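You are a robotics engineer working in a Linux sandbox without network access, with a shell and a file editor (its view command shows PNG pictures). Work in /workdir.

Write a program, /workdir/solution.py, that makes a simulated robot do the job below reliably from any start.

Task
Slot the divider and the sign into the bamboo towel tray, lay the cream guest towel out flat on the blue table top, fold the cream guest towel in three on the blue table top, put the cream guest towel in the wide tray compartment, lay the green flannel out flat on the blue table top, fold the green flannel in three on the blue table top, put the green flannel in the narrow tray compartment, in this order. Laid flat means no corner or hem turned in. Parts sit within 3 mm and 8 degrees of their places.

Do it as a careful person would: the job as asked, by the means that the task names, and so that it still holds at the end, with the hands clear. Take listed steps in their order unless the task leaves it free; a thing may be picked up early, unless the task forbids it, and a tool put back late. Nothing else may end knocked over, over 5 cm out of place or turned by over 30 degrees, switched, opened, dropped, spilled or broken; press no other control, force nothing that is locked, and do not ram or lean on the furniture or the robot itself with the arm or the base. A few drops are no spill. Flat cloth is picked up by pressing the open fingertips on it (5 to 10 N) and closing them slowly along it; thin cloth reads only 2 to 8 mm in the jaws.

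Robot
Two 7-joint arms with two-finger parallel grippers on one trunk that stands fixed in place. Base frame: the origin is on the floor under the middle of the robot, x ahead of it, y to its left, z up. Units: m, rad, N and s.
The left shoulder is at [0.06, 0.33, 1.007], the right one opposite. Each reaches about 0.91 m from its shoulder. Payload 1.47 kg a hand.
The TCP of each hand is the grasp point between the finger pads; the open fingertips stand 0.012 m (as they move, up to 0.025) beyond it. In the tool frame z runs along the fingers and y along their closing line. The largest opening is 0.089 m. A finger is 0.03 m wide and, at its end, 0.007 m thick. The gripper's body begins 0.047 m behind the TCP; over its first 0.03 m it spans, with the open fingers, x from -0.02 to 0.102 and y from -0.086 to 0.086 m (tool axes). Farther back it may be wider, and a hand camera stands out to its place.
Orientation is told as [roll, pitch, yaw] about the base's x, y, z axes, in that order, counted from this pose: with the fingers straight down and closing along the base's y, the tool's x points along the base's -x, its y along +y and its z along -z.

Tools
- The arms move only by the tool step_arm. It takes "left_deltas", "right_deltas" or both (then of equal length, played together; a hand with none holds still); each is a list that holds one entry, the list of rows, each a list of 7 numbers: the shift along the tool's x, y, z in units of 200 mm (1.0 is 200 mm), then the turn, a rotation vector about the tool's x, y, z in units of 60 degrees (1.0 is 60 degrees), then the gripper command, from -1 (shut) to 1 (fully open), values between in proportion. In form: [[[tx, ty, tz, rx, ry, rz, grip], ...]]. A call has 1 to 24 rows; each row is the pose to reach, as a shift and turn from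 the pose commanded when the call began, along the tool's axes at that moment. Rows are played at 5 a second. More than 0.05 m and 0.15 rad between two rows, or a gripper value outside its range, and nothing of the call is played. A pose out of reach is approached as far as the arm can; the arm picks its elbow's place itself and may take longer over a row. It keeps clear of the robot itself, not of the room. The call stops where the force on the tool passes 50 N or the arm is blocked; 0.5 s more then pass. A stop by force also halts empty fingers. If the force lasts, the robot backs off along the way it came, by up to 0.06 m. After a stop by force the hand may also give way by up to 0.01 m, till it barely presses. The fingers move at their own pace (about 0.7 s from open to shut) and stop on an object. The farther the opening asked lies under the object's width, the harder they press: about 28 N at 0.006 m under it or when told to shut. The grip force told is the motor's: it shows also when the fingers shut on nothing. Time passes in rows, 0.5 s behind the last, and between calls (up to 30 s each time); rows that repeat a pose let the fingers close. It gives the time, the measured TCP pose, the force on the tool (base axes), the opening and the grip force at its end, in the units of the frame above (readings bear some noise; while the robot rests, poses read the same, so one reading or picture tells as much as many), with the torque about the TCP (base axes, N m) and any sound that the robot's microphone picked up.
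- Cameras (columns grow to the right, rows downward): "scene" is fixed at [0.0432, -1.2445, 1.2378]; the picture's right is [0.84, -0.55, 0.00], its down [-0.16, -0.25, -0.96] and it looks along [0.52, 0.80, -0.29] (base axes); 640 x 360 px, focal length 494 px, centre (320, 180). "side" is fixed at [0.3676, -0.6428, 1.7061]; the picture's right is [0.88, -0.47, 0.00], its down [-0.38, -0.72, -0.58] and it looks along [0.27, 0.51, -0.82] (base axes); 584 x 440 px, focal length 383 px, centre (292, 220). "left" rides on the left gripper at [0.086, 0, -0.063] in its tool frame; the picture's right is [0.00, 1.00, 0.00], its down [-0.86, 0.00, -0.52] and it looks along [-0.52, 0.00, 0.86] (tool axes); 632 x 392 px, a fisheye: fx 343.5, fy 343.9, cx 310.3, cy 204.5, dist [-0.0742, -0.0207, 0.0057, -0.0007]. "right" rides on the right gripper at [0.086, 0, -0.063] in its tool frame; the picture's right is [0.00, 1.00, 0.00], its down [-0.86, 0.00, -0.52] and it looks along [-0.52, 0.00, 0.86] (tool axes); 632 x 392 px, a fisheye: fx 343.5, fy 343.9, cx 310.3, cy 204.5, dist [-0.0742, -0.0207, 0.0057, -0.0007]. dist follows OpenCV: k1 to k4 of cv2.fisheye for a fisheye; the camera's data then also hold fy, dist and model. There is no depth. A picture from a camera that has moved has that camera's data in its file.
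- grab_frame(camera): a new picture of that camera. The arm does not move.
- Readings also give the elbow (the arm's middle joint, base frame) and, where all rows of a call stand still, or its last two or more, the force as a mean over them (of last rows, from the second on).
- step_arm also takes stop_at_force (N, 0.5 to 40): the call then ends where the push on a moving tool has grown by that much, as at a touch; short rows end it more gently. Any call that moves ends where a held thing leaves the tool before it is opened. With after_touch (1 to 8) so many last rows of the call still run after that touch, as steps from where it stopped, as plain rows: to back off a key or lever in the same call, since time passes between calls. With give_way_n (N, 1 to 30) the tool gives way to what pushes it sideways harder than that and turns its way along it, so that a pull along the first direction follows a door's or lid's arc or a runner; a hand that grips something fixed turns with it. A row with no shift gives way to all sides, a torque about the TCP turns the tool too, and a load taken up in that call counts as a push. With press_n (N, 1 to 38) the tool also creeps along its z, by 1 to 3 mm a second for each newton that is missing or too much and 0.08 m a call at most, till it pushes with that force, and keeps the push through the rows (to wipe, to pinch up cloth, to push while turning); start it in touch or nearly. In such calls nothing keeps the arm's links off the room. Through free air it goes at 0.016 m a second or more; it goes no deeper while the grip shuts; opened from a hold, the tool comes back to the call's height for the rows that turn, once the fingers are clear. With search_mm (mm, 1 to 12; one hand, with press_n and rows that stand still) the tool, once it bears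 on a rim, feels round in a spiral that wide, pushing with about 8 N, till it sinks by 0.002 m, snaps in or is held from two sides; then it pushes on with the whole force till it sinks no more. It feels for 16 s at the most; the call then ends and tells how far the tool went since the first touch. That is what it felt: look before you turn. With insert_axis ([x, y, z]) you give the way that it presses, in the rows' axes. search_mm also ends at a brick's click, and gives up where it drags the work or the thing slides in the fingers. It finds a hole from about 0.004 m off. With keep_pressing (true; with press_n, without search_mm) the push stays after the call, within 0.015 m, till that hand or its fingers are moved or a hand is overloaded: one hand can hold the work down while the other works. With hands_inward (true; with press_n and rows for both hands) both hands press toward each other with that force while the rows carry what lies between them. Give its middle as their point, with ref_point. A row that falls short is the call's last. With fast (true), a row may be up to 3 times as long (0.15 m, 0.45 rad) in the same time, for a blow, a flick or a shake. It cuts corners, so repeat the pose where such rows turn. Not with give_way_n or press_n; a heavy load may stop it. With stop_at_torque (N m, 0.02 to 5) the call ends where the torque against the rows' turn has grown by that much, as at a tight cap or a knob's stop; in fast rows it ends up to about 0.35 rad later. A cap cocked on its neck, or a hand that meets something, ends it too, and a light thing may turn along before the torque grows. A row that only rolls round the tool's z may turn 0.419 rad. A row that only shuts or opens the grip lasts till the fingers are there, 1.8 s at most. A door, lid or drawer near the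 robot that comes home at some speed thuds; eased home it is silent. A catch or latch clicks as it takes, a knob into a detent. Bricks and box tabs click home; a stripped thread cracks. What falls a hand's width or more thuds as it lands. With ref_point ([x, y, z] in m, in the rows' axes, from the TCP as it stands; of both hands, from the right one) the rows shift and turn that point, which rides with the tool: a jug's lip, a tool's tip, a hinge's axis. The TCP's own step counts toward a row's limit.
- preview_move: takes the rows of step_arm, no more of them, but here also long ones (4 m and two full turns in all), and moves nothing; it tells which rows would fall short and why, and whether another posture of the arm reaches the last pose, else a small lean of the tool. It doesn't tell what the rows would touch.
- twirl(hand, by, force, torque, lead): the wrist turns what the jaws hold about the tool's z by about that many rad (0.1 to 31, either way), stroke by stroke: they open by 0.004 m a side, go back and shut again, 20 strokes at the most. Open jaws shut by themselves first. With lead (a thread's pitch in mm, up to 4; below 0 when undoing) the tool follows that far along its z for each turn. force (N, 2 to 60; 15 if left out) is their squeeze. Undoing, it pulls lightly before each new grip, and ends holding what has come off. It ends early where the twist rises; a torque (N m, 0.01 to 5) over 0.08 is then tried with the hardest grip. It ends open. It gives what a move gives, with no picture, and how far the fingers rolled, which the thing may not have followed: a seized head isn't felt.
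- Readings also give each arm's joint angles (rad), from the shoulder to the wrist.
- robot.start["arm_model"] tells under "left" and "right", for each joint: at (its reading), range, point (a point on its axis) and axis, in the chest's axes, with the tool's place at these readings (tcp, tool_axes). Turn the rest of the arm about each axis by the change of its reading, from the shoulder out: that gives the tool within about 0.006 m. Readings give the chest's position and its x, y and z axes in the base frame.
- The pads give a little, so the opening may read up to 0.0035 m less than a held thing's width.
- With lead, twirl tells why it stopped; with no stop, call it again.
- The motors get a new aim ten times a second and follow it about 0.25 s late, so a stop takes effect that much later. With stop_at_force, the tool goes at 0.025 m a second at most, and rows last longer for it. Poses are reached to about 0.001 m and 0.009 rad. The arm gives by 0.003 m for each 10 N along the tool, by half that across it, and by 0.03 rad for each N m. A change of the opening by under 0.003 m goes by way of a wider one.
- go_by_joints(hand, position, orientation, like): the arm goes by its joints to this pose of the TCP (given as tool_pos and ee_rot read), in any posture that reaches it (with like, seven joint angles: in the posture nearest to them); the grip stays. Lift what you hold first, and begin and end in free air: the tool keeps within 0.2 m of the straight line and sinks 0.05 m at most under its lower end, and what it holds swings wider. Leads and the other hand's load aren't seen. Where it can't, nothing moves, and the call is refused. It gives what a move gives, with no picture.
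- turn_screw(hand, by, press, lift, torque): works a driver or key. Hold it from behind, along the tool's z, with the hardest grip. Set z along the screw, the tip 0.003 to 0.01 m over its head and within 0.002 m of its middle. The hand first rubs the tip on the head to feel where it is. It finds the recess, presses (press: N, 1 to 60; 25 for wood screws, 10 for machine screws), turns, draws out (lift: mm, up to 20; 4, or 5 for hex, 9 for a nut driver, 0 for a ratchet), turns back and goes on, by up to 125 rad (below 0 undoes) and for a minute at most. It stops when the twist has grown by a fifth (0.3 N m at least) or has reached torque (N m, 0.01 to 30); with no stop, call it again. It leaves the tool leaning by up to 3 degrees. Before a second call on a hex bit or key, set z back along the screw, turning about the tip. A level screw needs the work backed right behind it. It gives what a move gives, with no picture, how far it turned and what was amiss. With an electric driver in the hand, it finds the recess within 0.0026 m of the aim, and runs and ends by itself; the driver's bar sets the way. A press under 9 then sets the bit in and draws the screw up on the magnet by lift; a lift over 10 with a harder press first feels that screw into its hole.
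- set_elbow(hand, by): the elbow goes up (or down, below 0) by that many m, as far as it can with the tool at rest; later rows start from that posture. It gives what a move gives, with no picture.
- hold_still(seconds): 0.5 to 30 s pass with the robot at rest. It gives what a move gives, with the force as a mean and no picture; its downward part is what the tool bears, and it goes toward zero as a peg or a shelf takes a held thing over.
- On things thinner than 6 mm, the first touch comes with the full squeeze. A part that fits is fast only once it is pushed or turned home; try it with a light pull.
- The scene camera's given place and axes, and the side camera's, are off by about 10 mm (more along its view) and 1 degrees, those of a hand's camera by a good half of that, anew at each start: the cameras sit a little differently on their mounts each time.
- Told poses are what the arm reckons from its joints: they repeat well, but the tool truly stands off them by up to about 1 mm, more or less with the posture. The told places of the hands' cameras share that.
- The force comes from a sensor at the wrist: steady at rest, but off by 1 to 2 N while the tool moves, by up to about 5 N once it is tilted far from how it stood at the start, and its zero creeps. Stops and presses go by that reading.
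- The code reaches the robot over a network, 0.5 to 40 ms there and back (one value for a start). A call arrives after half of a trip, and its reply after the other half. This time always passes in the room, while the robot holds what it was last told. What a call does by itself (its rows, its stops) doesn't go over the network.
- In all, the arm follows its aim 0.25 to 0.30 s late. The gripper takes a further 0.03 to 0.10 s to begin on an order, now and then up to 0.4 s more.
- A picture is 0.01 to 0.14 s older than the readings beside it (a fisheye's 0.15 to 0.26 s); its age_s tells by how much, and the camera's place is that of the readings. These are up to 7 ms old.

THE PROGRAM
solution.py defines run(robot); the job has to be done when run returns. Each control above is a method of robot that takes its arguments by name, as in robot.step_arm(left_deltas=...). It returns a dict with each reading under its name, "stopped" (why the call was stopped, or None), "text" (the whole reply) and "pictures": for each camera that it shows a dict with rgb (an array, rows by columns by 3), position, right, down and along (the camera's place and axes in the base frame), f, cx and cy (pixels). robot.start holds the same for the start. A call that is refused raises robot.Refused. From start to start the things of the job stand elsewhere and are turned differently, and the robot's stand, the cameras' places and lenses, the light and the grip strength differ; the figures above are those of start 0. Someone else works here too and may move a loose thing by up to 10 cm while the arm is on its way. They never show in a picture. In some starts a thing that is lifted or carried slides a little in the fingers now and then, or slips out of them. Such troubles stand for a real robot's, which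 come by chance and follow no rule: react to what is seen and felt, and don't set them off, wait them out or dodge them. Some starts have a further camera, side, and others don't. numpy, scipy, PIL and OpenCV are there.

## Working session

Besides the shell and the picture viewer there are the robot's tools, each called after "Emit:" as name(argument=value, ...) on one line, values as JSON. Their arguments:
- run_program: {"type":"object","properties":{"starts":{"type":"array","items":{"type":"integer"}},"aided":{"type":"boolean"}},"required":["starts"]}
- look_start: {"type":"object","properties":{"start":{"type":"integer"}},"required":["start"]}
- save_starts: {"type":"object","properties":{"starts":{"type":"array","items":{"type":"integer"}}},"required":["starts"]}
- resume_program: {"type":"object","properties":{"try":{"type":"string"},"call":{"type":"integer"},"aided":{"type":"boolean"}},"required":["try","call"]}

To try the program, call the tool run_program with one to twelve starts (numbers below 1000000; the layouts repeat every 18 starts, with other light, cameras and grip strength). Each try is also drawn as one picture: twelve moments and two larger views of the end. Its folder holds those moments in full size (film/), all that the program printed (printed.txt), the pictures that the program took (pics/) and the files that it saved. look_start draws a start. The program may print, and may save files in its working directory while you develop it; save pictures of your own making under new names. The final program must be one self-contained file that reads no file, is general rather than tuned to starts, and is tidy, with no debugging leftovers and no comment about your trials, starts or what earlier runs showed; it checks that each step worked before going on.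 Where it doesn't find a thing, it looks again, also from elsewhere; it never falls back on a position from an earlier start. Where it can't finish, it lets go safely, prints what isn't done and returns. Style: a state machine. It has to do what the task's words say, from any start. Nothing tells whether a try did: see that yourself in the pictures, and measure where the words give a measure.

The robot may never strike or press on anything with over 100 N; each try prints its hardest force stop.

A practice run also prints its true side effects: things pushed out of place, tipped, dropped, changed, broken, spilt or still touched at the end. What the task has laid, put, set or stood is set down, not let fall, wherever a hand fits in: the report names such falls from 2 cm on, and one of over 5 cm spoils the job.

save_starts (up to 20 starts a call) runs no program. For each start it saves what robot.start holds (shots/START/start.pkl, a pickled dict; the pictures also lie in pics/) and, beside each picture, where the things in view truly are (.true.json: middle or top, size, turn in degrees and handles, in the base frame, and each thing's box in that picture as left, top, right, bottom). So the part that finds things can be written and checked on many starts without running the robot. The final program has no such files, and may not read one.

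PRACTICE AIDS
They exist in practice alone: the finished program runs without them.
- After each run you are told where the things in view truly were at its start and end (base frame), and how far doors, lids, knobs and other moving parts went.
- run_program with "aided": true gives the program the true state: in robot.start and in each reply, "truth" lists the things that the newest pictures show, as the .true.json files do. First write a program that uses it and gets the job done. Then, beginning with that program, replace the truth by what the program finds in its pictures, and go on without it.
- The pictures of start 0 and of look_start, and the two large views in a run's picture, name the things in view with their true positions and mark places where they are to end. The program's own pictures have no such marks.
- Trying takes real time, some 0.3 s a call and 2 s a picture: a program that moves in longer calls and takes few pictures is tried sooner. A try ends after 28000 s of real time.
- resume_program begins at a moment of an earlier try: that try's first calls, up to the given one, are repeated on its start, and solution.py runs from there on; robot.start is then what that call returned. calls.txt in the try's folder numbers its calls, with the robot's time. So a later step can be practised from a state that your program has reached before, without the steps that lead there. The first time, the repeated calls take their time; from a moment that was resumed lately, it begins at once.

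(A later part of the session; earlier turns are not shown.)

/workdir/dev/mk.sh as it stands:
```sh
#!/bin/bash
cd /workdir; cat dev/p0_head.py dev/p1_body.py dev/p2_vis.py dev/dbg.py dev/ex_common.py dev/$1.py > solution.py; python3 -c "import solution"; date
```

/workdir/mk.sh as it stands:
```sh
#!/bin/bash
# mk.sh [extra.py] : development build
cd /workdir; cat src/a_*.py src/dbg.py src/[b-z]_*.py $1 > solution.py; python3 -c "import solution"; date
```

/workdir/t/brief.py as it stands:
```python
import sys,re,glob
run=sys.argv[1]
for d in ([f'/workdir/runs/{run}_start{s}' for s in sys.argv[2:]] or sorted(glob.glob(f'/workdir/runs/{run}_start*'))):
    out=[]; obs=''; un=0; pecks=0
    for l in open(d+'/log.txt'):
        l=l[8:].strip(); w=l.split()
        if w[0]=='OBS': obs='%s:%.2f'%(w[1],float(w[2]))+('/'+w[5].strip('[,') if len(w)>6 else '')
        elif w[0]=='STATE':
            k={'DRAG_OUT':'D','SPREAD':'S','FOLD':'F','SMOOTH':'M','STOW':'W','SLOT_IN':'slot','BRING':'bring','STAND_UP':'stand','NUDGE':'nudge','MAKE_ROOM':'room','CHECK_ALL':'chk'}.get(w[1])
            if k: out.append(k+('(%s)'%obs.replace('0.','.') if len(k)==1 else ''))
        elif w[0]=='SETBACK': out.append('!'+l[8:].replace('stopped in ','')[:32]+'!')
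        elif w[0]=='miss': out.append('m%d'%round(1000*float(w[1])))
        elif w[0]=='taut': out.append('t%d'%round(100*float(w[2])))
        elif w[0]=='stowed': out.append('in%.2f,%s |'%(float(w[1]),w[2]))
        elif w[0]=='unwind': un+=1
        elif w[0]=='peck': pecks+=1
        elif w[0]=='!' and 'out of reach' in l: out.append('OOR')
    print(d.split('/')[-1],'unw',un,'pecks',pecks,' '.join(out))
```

Emit:
run_program(starts=[300,301,302,303,304,305,306,307,308,309,312,313], aided=true)

```text
start 300: the program ran to its end; ended at 189 s after 139 calls; force stops 0; side effects: none; picture: runs/023_start300/film.png
truly, at the start (base frame, m): dark divider middle [0.613, -0.244, 0.762], turned -145.0 degrees; towel sign middle [0.69, 0.005, 0.78], turned -105.0 degrees; cream guest towel middle [0.665, 0.202, 0.763], its own corners [[0.668, 0.283, 0.743], [0.597, 0.205, 0.743], [0.61, 0.065, 0.743], [0.667, 0.285, 0.78]], 23% lying open; blue table top top [0.67, -0.2, 0.74], turned -90.0 degrees; wide tray compartment top [0.565, -0.508, 0.746], turned -90.0 degrees; green flannel middle [0.487, 0.152, 0.763], its own corners [[0.524, 0.133, 0.745], [0.467, 0.056, 0.748], [0.415, 0.081, 0.747], [0.577, 0.188, 0.757]], 28% lying open; narrow tray compartment top [0.565, -0.669, 0.746], turned -90.0 degrees
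truly, at the end (base frame, m): dark divider middle [0.561, -0.603, 0.768], turned 90.0 degrees; towel sign middle [0.742, -0.523, 0.786], turned -90.0 degrees; cream guest towel middle [0.665, 0.202, 0.763], its own corners [[0.668, 0.283, 0.743], [0.597, 0.205, 0.743], [0.61, 0.065, 0.743], [0.667, 0.285, 0.78]], 23% lying open; blue table top top [0.67, -0.2, 0.74], turned -90.0 degrees; wide tray compartment top [0.561, -0.51, 0.746], turned -90.0 degrees; green flannel middle [0.487, 0.152, 0.763], its own corners [[0.524, 0.133, 0.745], [0.467, 0.056, 0.748], [0.415, 0.081, 0.747], [0.577, 0.188, 0.757]], 28% lying open; narrow tray compartment top [0.56, -0.671, 0.746], turned -90.0 degrees; bamboo towel tray middle [0.575, -0.578, 0.76], turned -90.0 degrees
SLOT_IN: dropped for practice
SLOT_IN: dropped for practice
Not done: the cream guest towel is not in its place in the tray, the green flannel is not in its place in the tray

start 301: the program ran to its end; ended at 298 s after 226 calls; force stops 0; side effects: none; picture: runs/023_start301/film.png
truly, at the start (base frame, m): dark divider middle [0.659, -0.044, 0.762], turned -152.0 degrees; towel sign middle [0.699, 0.207, 0.78], turned -65.0 degrees; cream guest towel middle [0.734, 0.464, 0.762], its own corners [[0.739, 0.556, 0.75], [0.667, 0.474, 0.743], [0.679, 0.326, 0.743], [0.739, 0.546, 0.79]], 24% lying open; blue table top top [0.72, 0.0, 0.74], turned -90.0 degrees; wide tray compartment top [0.615, -0.308, 0.746], turned -90.0 degrees; green flannel middle [0.511, 0.313, 0.762], its own corners [[0.547, 0.307, 0.743], [0.51, 0.22, 0.746], [0.457, 0.223, 0.747], [0.586, 0.388, 0.745]], 26% lying open; narrow tray compartment top [0.615, -0.469, 0.746], turned -90.0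 degrees; bamboo towel tray middle [0.629, -0.375, 0.76], turned -90.0 degrees
truly, at the end (base frame, m): dark divider middle [0.609, -0.401, 0.768], turned 90.0 degrees; towel sign middle [0.79, -0.319, 0.786], turned -90.0 degrees; cream guest towel middle [0.734, 0.464, 0.762], its own corners [[0.739, 0.556, 0.75], [0.667, 0.474, 0.743], [0.679, 0.326, 0.743], [0.739, 0.546, 0.79]], 24% lying open; blue table top top [0.72, 0.0, 0.74], turned -90.0 degrees; wide tray compartment top [0.609, -0.308, 0.746], turned -90.0 degrees; green flannel middle [0.511, 0.313, 0.762], its own corners [[0.547, 0.307, 0.743], [0.51, 0.22, 0.746], [0.457, 0.223, 0.747], [0.586, 0.388, 0.745]], 26% lying open; narrow tray compartment top [0.609, -0.469, 0.746], turned -90.0 degrees; towel tray leaflet middle [0.916, 0.05, 0.873], turned -83.0 degrees; bamboo towel tray middle [0.623, -0.375, 0.76], turned -90.0 degrees
SLOT_IN: dropped for practice
STAND_UP: the fingers met something on their way to the divider
SLOT_IN: dropped for practice
Not done: the cream guest towel is not in its place in the tray, the green flannel is not in its place in the tray

start 302: the program ran to its end; ended at 193 s after 147 calls; force stops 0; side effects: none; picture: runs/023_start302/film.png
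truly, at the start (base frame, m): dark divider middle [0.668, -0.01, 0.762], turned 169.0 degrees; towel sign middle [0.749, 0.261, 0.78], turned -119.0 degrees; cream guest towel middle [0.714, 0.402, 0.763], its own corners [[0.718, 0.483, 0.743], [0.647, 0.405, 0.743], [0.66, 0.265, 0.743], [0.717, 0.485, 0.78]], 23% lying open; blue table top top [0.72, 0.0, 0.74], turned -90.0 degrees; wide tray compartment top [0.615, -0.308, 0.746], turned -90.0 degrees; green flannel middle [0.462, 0.371, 0.761], its own corners [[0.509, 0.357, 0.744], [0.466, 0.275, 0.743], [0.39, 0.292, 0.747], [0.539, 0.424, 0.749]], 30% lying open; narrow tray compartment top [0.615, -0.469, 0.746], turned -90.0 degrees; bamboo towel tray middle [0.629, -0.375, 0.76], turned -90.0 degrees
truly, at the end (base frame, m): dark divider middle [0.612, -0.401, 0.768], turned 90.0 degrees; towel sign middle [0.793, -0.32, 0.786], turned -90.0 degrees; cream guest towel middle [0.714, 0.402, 0.763], its own corners [[0.718, 0.483, 0.743], [0.647, 0.405, 0.743], [0.66, 0.265, 0.743], [0.717, 0.485, 0.78]], 23% lying open; blue table top top [0.72, 0.0, 0.74], turned -90.0 degrees; wide tray compartment top [0.612, -0.308, 0.746], turned -90.0 degrees; green flannel middle [0.462, 0.371, 0.761], its own corners [[0.509, 0.357, 0.744], [0.466, 0.275, 0.743], [0.39, 0.292, 0.747], [0.539, 0.424, 0.749]], 30% lying open; narrow tray compartment top [0.613, -0.469, 0.746], turned -90.0 degrees; towel tray leaflet middle [0.907, 0.025, 0.873], turned -90.0 degrees; bamboo towel tray middle [0.626, -0.375, 0.76], turned -90.0 degrees
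SLOT_IN: dropped for practice
SLOT_IN: dropped for practice
Not done: the cream guest towel is not in its place in the tray, the green flannel is not in its place in the tray

start 303: the program ran to its end; ended at 220 s after 153 calls; force stops 0; side effects: none; picture: runs/023_start303/film.png
truly, at the start (base frame, m): dark divider middle [0.62, -0.193, 0.762], turned -160.0 degrees; towel sign middle [0.519, -0.09, 0.78], turned -92.0 degrees; cream guest towel middle [0.576, 0.246, 0.764], its own corners [[0.579, 0.322, 0.743], [0.507, 0.244, 0.743], [0.537, 0.104, 0.743], [0.569, 0.327, 0.794]], 23% lying open; blue table top top [0.57, -0.2, 0.74], turned -90.0 degrees; wide tray compartment top [0.465, -0.508, 0.746], turned -90.0 degrees; green flannel middle [0.383, 0.206, 0.763], its own corners [[0.425, 0.2, 0.745], [0.397, 0.111, 0.745], [0.331, 0.116, 0.747], [0.454, 0.271, 0.751]], 29% lying open; narrow tray compartment top [0.465, -0.669, 0.746], turned -90.0 degrees
truly, at the end (base frame, m): dark divider middle [0.46, -0.601, 0.768], turned 90.0 degrees; towel sign middle [0.642, -0.52, 0.786], turned 90.0 degrees; cream guest towel middle [0.576, 0.246, 0.764], its own corners [[0.579, 0.322, 0.743], [0.507, 0.244, 0.743], [0.537, 0.104, 0.743], [0.569, 0.327, 0.794]], 23% lying open; blue table top top [0.57, -0.2, 0.74], turned -90.0 degrees; wide tray compartment top [0.461, -0.508, 0.746], turned -90.0 degrees; green flannel middle [0.383, 0.206, 0.763], its own corners [[0.425, 0.2, 0.745], [0.397, 0.111, 0.745], [0.331, 0.116, 0.747], [0.454, 0.271, 0.751]], 29% lying open; narrow tray compartment top [0.461, -0.669, 0.746], turned -90.0 degrees; towel tray leaflet middle [0.803, -0.211, 0.873], turned -93.0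 degrees; bamboo towel tray middle [0.475, -0.575, 0.76], turned -90.0 degrees
SLOT_IN: dropped for practice
SLOT_IN: dropped for practice
Not done: the cream guest towel is not in its place in the tray, the green flannel is not in its place in the tray

start 304: the program ran to its end; ended at 300 s after 215 calls; force stops 0; side effects: none; picture: runs/023_start304/film.png
truly, at the start (base frame, m): dark divider middle [0.664, -0.011, 0.762], turned -142.0 degrees; towel sign middle [0.772, 0.196, 0.78], turned -107.0 degrees; cream guest towel middle [0.763, 0.469, 0.764], its own corners [[0.742, 0.541, 0.743], [0.699, 0.447, 0.743], [0.765, 0.322, 0.743], [0.739, 0.546, 0.79]], 22% lying open; blue table top top [0.72, 0.0, 0.74], turned -90.0 degrees; wide tray compartment top [0.615, -0.308, 0.746], turned -90.0 degrees; green flannel middle [0.541, 0.327, 0.762], its own corners [[0.578, 0.311, 0.743], [0.52, 0.237, 0.745], [0.473, 0.253, 0.747], [0.632, 0.377, 0.751]], 28% lying open; narrow tray compartment top [0.615, -0.469, 0.746], turned -90.0 degrees; bamboo towel tray middle [0.629, -0.375, 0.76], turned -90.0 degrees
truly, at the end (base frame, m): dark divider middle [0.611, -0.401, 0.768], turned 90.0 degrees; towel sign middle [0.793, -0.321, 0.786], turned 90.0 degrees; cream guest towel middle [0.763, 0.469, 0.764], its own corners [[0.742, 0.541, 0.743], [0.699, 0.447, 0.743], [0.765, 0.322, 0.743], [0.739, 0.546, 0.79]], 22% lying open; blue table top top [0.72, 0.0, 0.74], turned -90.0 degrees; wide tray compartment top [0.612, -0.308, 0.746], turned -90.0 degrees; green flannel middle [0.541, 0.327, 0.762], its own corners [[0.578, 0.311, 0.743], [0.52, 0.237, 0.745], [0.473, 0.253, 0.747], [0.632, 0.377, 0.751]],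 28% lying open; narrow tray compartment top [0.612, -0.469, 0.746], turned -90.0 degrees; towel tray leaflet middle [0.944, -0.033, 0.873], turned -86.0 degrees; bamboo towel tray middle [0.626, -0.375, 0.76], turned -90.0 degrees
SLOT_IN: dropped for practice
SLOT_IN: dropped for practice
STAND_UP: the fingers met the sign too early
Not done: the cream guest towel is not in its place in the tray, the green flannel is not in its place in the tray

start 305: the program ran to its end; ended at 230 s after 159 calls; force stops 0; side effects: none; picture: runs/023_start305/film.png
truly, at the start (base frame, m): dark divider middle [0.564, -0.117, 0.762], turned -125.0 degrees; towel sign middle [0.683, 0.053, 0.78], turned -113.0 degrees; cream guest towel middle [0.61, 0.264, 0.765], its own corners [[0.633, 0.344, 0.743], [0.548, 0.28, 0.743], [0.529, 0.151, 0.743], [0.623, 0.342, 0.798]], 23% lying open; blue table top top [0.62, -0.2, 0.74], turned -90.0 degrees; wide tray compartment top [0.515, -0.508, 0.746], turned -90.0 degrees; green flannel middle [0.369, 0.168, 0.76], its own corners [[0.412, 0.156, 0.743], [0.384, 0.068, 0.744], [0.301, 0.086, 0.748], [0.445, 0.223, 0.749]], 30% lying open; narrow tray compartment top [0.515, -0.669, 0.746], turned -90.0 degrees
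truly, at the end (base frame, m): dark divider middle [0.511, -0.601, 0.768], turned -90.0 degrees; towel sign middle [0.692, -0.52, 0.786], turned -90.0 degrees; cream guest towel middle [0.61, 0.264, 0.765], its own corners [[0.633, 0.344, 0.743], [0.548, 0.28, 0.743], [0.529, 0.151, 0.743], [0.623, 0.342, 0.798]], 23% lying open; blue table top top [0.62, -0.2, 0.74], turned -90.0 degrees; wide tray compartment top [0.511, -0.507, 0.746], turned -90.0 degrees; green flannel middle [0.369, 0.168, 0.76], its own corners [[0.412, 0.156, 0.743], [0.384, 0.068, 0.744], [0.301, 0.086, 0.748], [0.445, 0.223, 0.749]], 30% lying open; narrow tray compartment top [0.511, -0.668, 0.746], turned -90.0 degrees; towel tray leaflet middle [0.851, -0.173, 0.873], turned -90.0 degrees; bamboo towel tray middle [0.525, -0.575, 0.76], turned -90.0 degrees
SLOT_IN: dropped for practice
SLOT_IN: dropped for practice
Not done: the cream guest towel is not in its place in the tray, the green flannel is not in its place in the tray

start 306: the program ran to its end; ended at 213 s after 152 calls; force stops 0; side effects: none; picture: runs/023_start306/film.png
truly, at the start (base frame, m): dark divider middle [0.717, -0.055, 0.762], turned 65.0 degrees; towel sign middle [0.7, 0.081, 0.78], turned -89.0 degrees; cream guest towel middle [0.789, 0.413, 0.764], its own corners [[0.762, 0.489, 0.743], [0.729, 0.391, 0.743], [0.803, 0.268, 0.743], [0.764, 0.491, 0.793]], 22% lying open; blue table top top [0.77, -0.05, 0.74], turned -90.0 degrees; wide tray compartment top [0.665, -0.358, 0.746], turned -90.0 degrees; green flannel middle [0.569, 0.388, 0.763], its own corners [[0.605, 0.372, 0.743], [0.556, 0.286, 0.749], [0.491, 0.319, 0.748], [0.657, 0.437, 0.755]], 30% lying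 open; narrow tray compartment top [0.665, -0.519, 0.746], turned -90.0 degrees
truly, at the end (base frame, m): dark divider middle [0.662, -0.451, 0.768], turned 90.0 degrees; towel sign middle [0.842, -0.371, 0.786], turned 90.0 degrees; cream guest towel middle [0.789, 0.413, 0.764], its own corners [[0.762, 0.489, 0.743], [0.729, 0.391, 0.743], [0.803, 0.268, 0.743], [0.764, 0.491, 0.793]], 22% lying open; blue table top top [0.77, -0.05, 0.74], turned -90.0 degrees; wide tray compartment top [0.661, -0.358, 0.746], turned -90.0 degrees; green flannel middle [0.569, 0.388, 0.763], its own corners [[0.605, 0.372, 0.743], [0.556, 0.286, 0.749], [0.491, 0.319, 0.748], [0.657, 0.437, 0.755]], 30% lying open; narrow tray compartment top [0.661, -0.519, 0.746], turned -90.0 degrees; bamboo towel tray middle [0.675, -0.425, 0.76], turned -90.0 degrees; towel tray leaflet middle [1.002, -0.066, 0.873], turned -92.0 degrees
SLOT_IN: dropped for practice
SLOT_IN: dropped for practice
Not done: the cream guest towel is not in its place in the tray, the green flannel is not in its place in the tray

start 307: the program ran to its end; ended at 317 s after 217 calls; force stops 0; side effects: none; picture: runs/023_start307/film.png
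truly, at the start (base frame, m): dark divider middle [0.572, -0.202, 0.762], turned -54.0 degrees; towel sign middle [0.768, -0.022, 0.78], turned -113.0 degrees; cream guest towel middle [0.665, 0.152, 0.763], its own corners [[0.668, 0.233, 0.743], [0.597, 0.155, 0.743], [0.61, 0.015, 0.743], [0.667, 0.235, 0.78]], 23% lying open; blue table top top [0.67, -0.25, 0.74], turned -90.0 degrees; wide tray compartment top [0.565, -0.558, 0.746], turned -90.0 degrees; green flannel middle [0.447, 0.072, 0.761], its own corners [[0.494, 0.057, 0.744], [0.455, -0.028, 0.743], [0.385, -0.011, 0.747], [0.519, 0.12, 0.745]], 30% lying open; narrow tray compartment top [0.565, -0.719, 0.746], turned -90.0 degrees; bamboo towel tray middle [0.579, -0.625, 0.76], turned -90.0 degrees
truly, at the end (base frame, m): dark divider middle [0.561, -0.652, 0.768], turned 90.0 degrees; towel sign middle [0.742, -0.57, 0.786], turned -90.0 degrees; cream guest towel middle [0.665, 0.152, 0.763], its own corners [[0.668, 0.233, 0.743], [0.597, 0.155, 0.743], [0.61, 0.015, 0.743], [0.667, 0.235, 0.78]], 23% lying open; blue table top top [0.67, -0.25, 0.74], turned -90.0 degrees; wide tray compartment top [0.561, -0.558, 0.746], turned -90.0 degrees; green flannel middle [0.447, 0.072, 0.761], its own corners [[0.494, 0.057, 0.744], [0.455, -0.028, 0.743], [0.385, -0.011, 0.747], [0.519, 0.12, 0.745]], 30% lying open; narrow tray compartment top [0.561, -0.719, 0.746], turned -90.0 degrees; bamboo towel tray middle [0.575, -0.625, 0.76], turned -90.0 degrees
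SLOT_IN: dropped for practice
STAND_UP: stopped in row 14 (right hand): the held thing left the tool; the commanded pose is now the measured one
SLOT_IN: dropped for practice
Not done: the cream guest towel is not in its place in the tray, the green flannel is not in its place in the tray

start 308: the program ran to its end; ended at 240 s after 167 calls; force stops 0; side effects: none; picture: runs/023_start308/film.png
truly, at the start (base frame, m): dark divider middle [0.622, -0.264, 0.762], turned -95.0 degrees; towel sign middle [0.704, -0.109, 0.78], turned -114.0 degrees; cream guest towel middle [0.738, 0.156, 0.765], its own corners [[0.75, 0.234, 0.744], [0.672, 0.166, 0.743], [0.679, 0.034, 0.743], [0.744, 0.229, 0.791]], 22% lying open; blue table top top [0.72, -0.3, 0.74], turned -90.0 degrees; wide tray compartment top [0.615, -0.608, 0.746], turned -90.0 degrees; green flannel middle [0.527, 0.107, 0.761], its own corners [[0.569, 0.084, 0.743], [0.513, 0.008, 0.748], [0.443, 0.038, 0.747], [0.613, 0.141, 0.748]], 30% lying open; narrow tray compartment top [0.615, -0.769, 0.746], turned -90.0 degrees
truly, at the end (base frame, m): dark divider middle [0.615, -0.7, 0.768], turned -91.0 degrees; towel sign middle [0.799, -0.622, 0.786], turned -92.0 degrees; cream guest towel middle [0.738, 0.156, 0.765], its own corners [[0.75, 0.234, 0.744], [0.672, 0.166, 0.743], [0.679, 0.034, 0.743], [0.744, 0.229, 0.791]], 22% lying open; blue table top top [0.72, -0.3, 0.74], turned -90.0 degrees; wide tray compartment top [0.618, -0.606, 0.746], turned -91.0 degrees; green flannel middle [0.527, 0.107, 0.761], its own corners [[0.569, 0.084, 0.743], [0.513, 0.008, 0.748], [0.443, 0.038, 0.747], [0.613, 0.141, 0.748]], 30% lying open; narrow tray compartment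 top [0.615, -0.767, 0.746], turned -91.0 degrees; bamboo towel tray middle [0.63, -0.674, 0.76], turned -91.0 degrees; towel tray leaflet middle [0.959, -0.3, 0.873], turned -90.0 degrees
SLOT_IN: dropped for practice
SLOT_IN: dropped for practice
Not done: the cream guest towel is not in its place in the tray, the green flannel is not in its place in the tray

start 309: the program ran to its end; ended at 203 s after 150 calls; force stops 0; side effects: none; picture: runs/023_start309/film.png
truly, at the start (base frame, m): dark divider middle [0.661, 0.114, 0.762], turned -123.0 degrees; towel sign middle [0.711, 0.329, 0.78], turned -129.0 degrees; cream guest towel middle [0.676, 0.613, 0.765], its own corners [[0.663, 0.687, 0.743], [0.606, 0.601, 0.743], [0.663, 0.467, 0.743], [0.655, 0.691, 0.793]], 23% lying open; blue table top top [0.67, 0.15, 0.74], turned -90.0 degrees; wide tray compartment top [0.565, -0.158, 0.746], turned -90.0 degrees; green flannel middle [0.455, 0.505, 0.762], its own corners [[0.492, 0.482, 0.744], [0.429, 0.413, 0.745], [0.364, 0.444, 0.746], [0.548, 0.532, 0.755]], 30% lying open; narrow tray compartment top [0.565, -0.319, 0.746], turned -90.0 degrees
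truly, at the end (base frame, m): dark divider middle [0.561, -0.251, 0.768], turned 90.0 degrees; towel sign middle [0.743, -0.171, 0.786], turned -91.0 degrees; cream guest towel middle [0.676, 0.613, 0.765], its own corners [[0.663, 0.687, 0.743], [0.606, 0.601, 0.743], [0.663, 0.467, 0.743], [0.655, 0.691, 0.793]], 23% lying open; blue table top top [0.67, 0.15, 0.74], turned -90.0 degrees; wide tray compartment top [0.562, -0.158, 0.746], turned -90.0 degrees; green flannel middle [0.455, 0.505, 0.762], its own corners [[0.492, 0.482, 0.744], [0.429, 0.413, 0.745], [0.364, 0.444, 0.746], [0.548, 0.532, 0.755]], 30% lying open; narrow tray compartment top [0.561, -0.319, 0.746], turned -90.0 degrees; towel tray leaflet middle [0.914, 0.096, 0.873], turned -90.0 degrees; bamboo towel tray middle [0.576, -0.226, 0.76], turned -90.0 degrees
SLOT_IN: dropped for practice
SLOT_IN: dropped for practice
Not done: the cream guest towel is not in its place in the tray, the green flannel is not in its place in the tray

start 312: the program ran to its end; ended at 206 s after 144 calls; force stops 0; side effects: none; picture: runs/023_start312/film.png
truly, at the start (base frame, m): dark divider middle [0.493, -0.42, 0.762], turned -51.0 degrees; towel sign middle [0.571, -0.18, 0.78], turned -72.0 degrees; cream guest towel middle [0.571, 0.1, 0.763], its own corners [[0.569, 0.171, 0.743], [0.505, 0.091, 0.743], [0.546, -0.045, 0.743], [0.555, 0.177, 0.788]], 23% lying open; blue table top top [0.57, -0.35, 0.74], turned -90.0 degrees; wide tray compartment top [0.465, -0.658, 0.746], turned -90.0 degrees; green flannel middle [0.384, -0.011, 0.761], its own corners [[0.426, -0.021, 0.744], [0.391, -0.107, 0.744], [0.322, -0.093, 0.747], [0.463, 0.048, 0.752]],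 29% lying open; narrow tray compartment top [0.465, -0.819, 0.746], turned -90.0 degrees; bamboo towel tray middle [0.479, -0.725, 0.76], turned -90.0 degrees
truly, at the end (base frame, m): dark divider middle [0.462, -0.752, 0.768], turned -90.0 degrees; towel sign middle [0.643, -0.673, 0.786], turned -91.0 degrees; cream guest towel middle [0.571, 0.1, 0.763], its own corners [[0.569, 0.171, 0.743], [0.505, 0.091, 0.743], [0.546, -0.045, 0.743], [0.555, 0.177, 0.788]], 23% lying open; blue table top top [0.57, -0.35, 0.74], turned -90.0 degrees; wide tray compartment top [0.462, -0.659, 0.746], turned -90.0 degrees; green flannel middle [0.384, -0.011, 0.761], its own corners [[0.426, -0.021, 0.744], [0.391, -0.107, 0.744], [0.322, -0.093, 0.747], [0.463, 0.048, 0.752]], 29% lying open; narrow tray compartment top [0.462, -0.82, 0.746], turned -90.0 degrees; towel tray leaflet middle [0.79, -0.423, 0.873], turned -88.0 degrees
SLOT_IN: dropped for practice
SLOT_IN: dropped for practice
Not done: the cream guest towel is not in its place in the tray, the green flannel is not in its place in the tray

start 313: the program ran to its end; ended at 312 s after 206 calls; force stops 0; side effects: none; picture: runs/023_start313/film.png
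truly, at the start (base frame, m): dark divider middle [0.531, -0.156, 0.762], turned 56.0 degrees; towel sign middle [0.55, 0.047, 0.78], turned -78.0 degrees; cream guest towel middle [0.591, 0.301, 0.764], its own corners [[0.583, 0.375, 0.743], [0.522, 0.29, 0.743], [0.571, 0.156, 0.743], [0.57, 0.379, 0.794]], 23% lying open; blue table top top [0.57, -0.15, 0.74], turned -90.0 degrees; wide tray compartment top [0.465, -0.458, 0.746], turned -90.0 degrees; green flannel middle [0.364, 0.265, 0.761], its own corners [[0.408, 0.265, 0.744], [0.39, 0.174, 0.743], [0.323, 0.17, 0.747], [0.426, 0.34, 0.751]], 29% lying open; narrow tray compartment top [0.465, -0.619, 0.746], turned -90.0 degrees; bamboo towel tray middle [0.479, -0.525, 0.76], turned -90.0 degrees; towel tray leaflet middle [0.81, -0.131, 0.873], turned -89.0 degrees
truly, at the end (base frame, m): dark divider middle [0.459, -0.551, 0.768], turned 90.0 degrees; towel sign middle [0.641, -0.471, 0.786], turned 90.0 degrees; cream guest towel middle [0.591, 0.301, 0.764], its own corners [[0.583, 0.375, 0.743], [0.522, 0.29, 0.743], [0.571, 0.156, 0.743], [0.57, 0.379, 0.794]], 23% lying open; blue table top top [0.57, -0.15, 0.74], turned -90.0 degrees; wide tray compartment top [0.46, -0.458, 0.746], turned -90.0 degrees; green flannel middle [0.364, 0.265, 0.761], its own corners [[0.408, 0.265, 0.744], [0.39, 0.174, 0.743], [0.323, 0.17, 0.747], [0.426, 0.34, 0.751]], 29% lying open; narrow tray compartment top [0.459, -0.619, 0.746], turned -90.0 degrees; bamboo towel tray middle [0.474, -0.525, 0.76], turned -90.0 degrees
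SLOT_IN: dropped for practice
SLOT_IN: dropped for practice
STAND_UP: the fingers met the sign too early
Not done: the cream guest towel is not in its place in the tray, the green flannel is not in its place in the tray
```

```bash
cd /workdir; python3 t/brief.py 023 | sed 's/dropped for practice/D/g' | cut -c1-220; for s in 304 313; do grep -v -E "drift|posture|unwind" runs/023_start$s/log.txt | grep -B9 -A4 "too early" | cut -c1-270; echo; done
```

```text
023_start300 unw 5 pecks 7 slot !D! slot slot !D! slot room
023_start301 unw 4 pecks 1 slot !D! stand !the fingers met something on the! stand slot bring slot !D! stand slot room
023_start302 unw 3 pecks 3 slot !D! slot bring slot !D! slot room
023_start303 unw 6 pecks 2 slot !D! slot slot !D! stand slot room
023_start304 unw 4 pecks 5 slot !D! slot bring slot !D! stand !the fingers met the sign too ear! stand slot room
023_start305 unw 5 pecks 1 slot !D! slot slot !D! stand slot room
023_start306 unw 3 pecks 5 slot !D! slot slot !D! stand slot room
023_start307 unw 11 pecks 1 slot !D! stand !row 14 (right hand): the held th! stand slot slot !D! stand slot room
023_start308 unw 6 pecks 10 slot !D! slot slot !D! stand slot room
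023_start309 unw 5 pecks 2 slot !D! slot bring slot !D! slot room
023_start312 unw 10 pecks 5 slot !D! slot slot !D! slot room
023_start313 unw 8 pecks 5 slot !D! slot slot !D! stand !the fingers met the sign too ear! stand slot room
[  247] STATE RECOVER sign t=147.1
[  253] STATE INSPECT_PART sign t=152.3
[  269] truth {'name': 'towel sign', 'centre': [0.652, -0.015, 0.748], 'size': [0.08, 0.016, 0.08], 'yaw': -16.0, 'tilt': 97, 'foot_top_z': [0.735, 0.761]}
[  271] part sign [0.6494, -0.0279] 546 0.8728 0.8761 [0.6531, -0.0165, 0.7479] [0.2751, 0.9534, -0.1239] -1.8517
[  272] STATE STAND_UP sign t=160.0
[  286] hover right 299 0.9809 [-0.0001, 0.0026, -0.0014] -0.0008 -4.8789 [-0.0344, -0.1193]
[  292] closed t=174.4  ['r', [0.6473, -0.0358, 0.7711], [0.2, -0.2, 1.8], 0.0241] 
[  305] offered t=184.4  ['l', [0.5626, 0.0782, 0.962], [-0.9, 0.0, -0.2], 0.0889] ['r', [0.5622, -0.008, 0.9043], [-0.5, -0.5, -0.8], 0.0241] 
[  305] [-1.026, 1.632, 1.709, 2.011, -0.932, 0.909, -0.768] [-0.826, 1.164, 1.361, 2.049, -0.272, 0.443, 1.817]
[  309] SETBACK the fingers met the sign too early 
[  309] STATE RECOVER sign t=186.9
[  331] STATE INSPECT_PART sign t=205.0
[  339] truth {'name': 'towel sign', 'centre': [0.652, -0.019, 0.748], 'size': [0.08, 0.016, 0.08], 'yaw': -10.0, 'tilt': 97, 'foot_top_z': [0.735, 0.761]}
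[  341] part sign [0.6525, -0.035] 553 0.8297 0.8696 [0.653, -0.0204, 0.7479] [0.1726, 0.9772, -0.1239] -1.7456

[  233] truth {'name': 'towel sign', 'centre': [0.572, -0.463, 0.754], 'size': [0.08, 0.016, 0.08], 'yaw': -92.0, 'tilt': 97, 'foot_top_z': [0.741, 0.767]}
[  233] tray [0.4591, -0.5255] -0.0077 2805 0.9495
[  234] seat 301 0.0211
[  236] part sign [0.575, -0.475] 877 0.9199 0.9186 [0.5721, -0.4627, 0.7539] [0.9917, -0.0336, -0.1239] 3.1077
[  236] STATE STAND_UP sign t=136.1
[  251] hover right 433 0.9331 [-0.0003, 0.0005, -0.0017] 0.0005 -0.2043 [-0.1241, 0.0042]
[  257] closed t=151.8  ['r', [0.5506, -0.4624, 0.7764], [-0.2, -0.2, 0.1], 0.0242] 
[  282] offered t=170.0  ['l', [0.4879, 0.078, 0.9626], [0.4, 0.5, -0.1], 0.0889] ['r', [0.4883, -0.0077, 0.9038], [-0.5, -0.2, -0.2], 0.0242] 
[  282] [-1.182, 1.744, 1.726, 2.279, -1.075, 0.916, -0.618] [-0.953, 1.04, 1.419, 2.335, -0.126, 0.284, 2.033]
[  287] SETBACK the fingers met the sign too early 
[  287] STATE RECOVER sign t=172.7
[  319] STATE INSPECT_PART sign t=196.5
[  333] truth {'name': 'towel sign', 'centre': [0.568, -0.47, 0.754], 'size': [0.08, 0.016, 0.08], 'yaw': -102.0, 'tilt': 97, 'foot_top_z': [0.741, 0.767]}
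[  334] tray [0.459, -0.5257] -0.0073 2900 0.8347
```

```bash
cd /workdir && ./mk.sh && cp -r src src_024
```

```text
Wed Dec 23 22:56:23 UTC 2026
```

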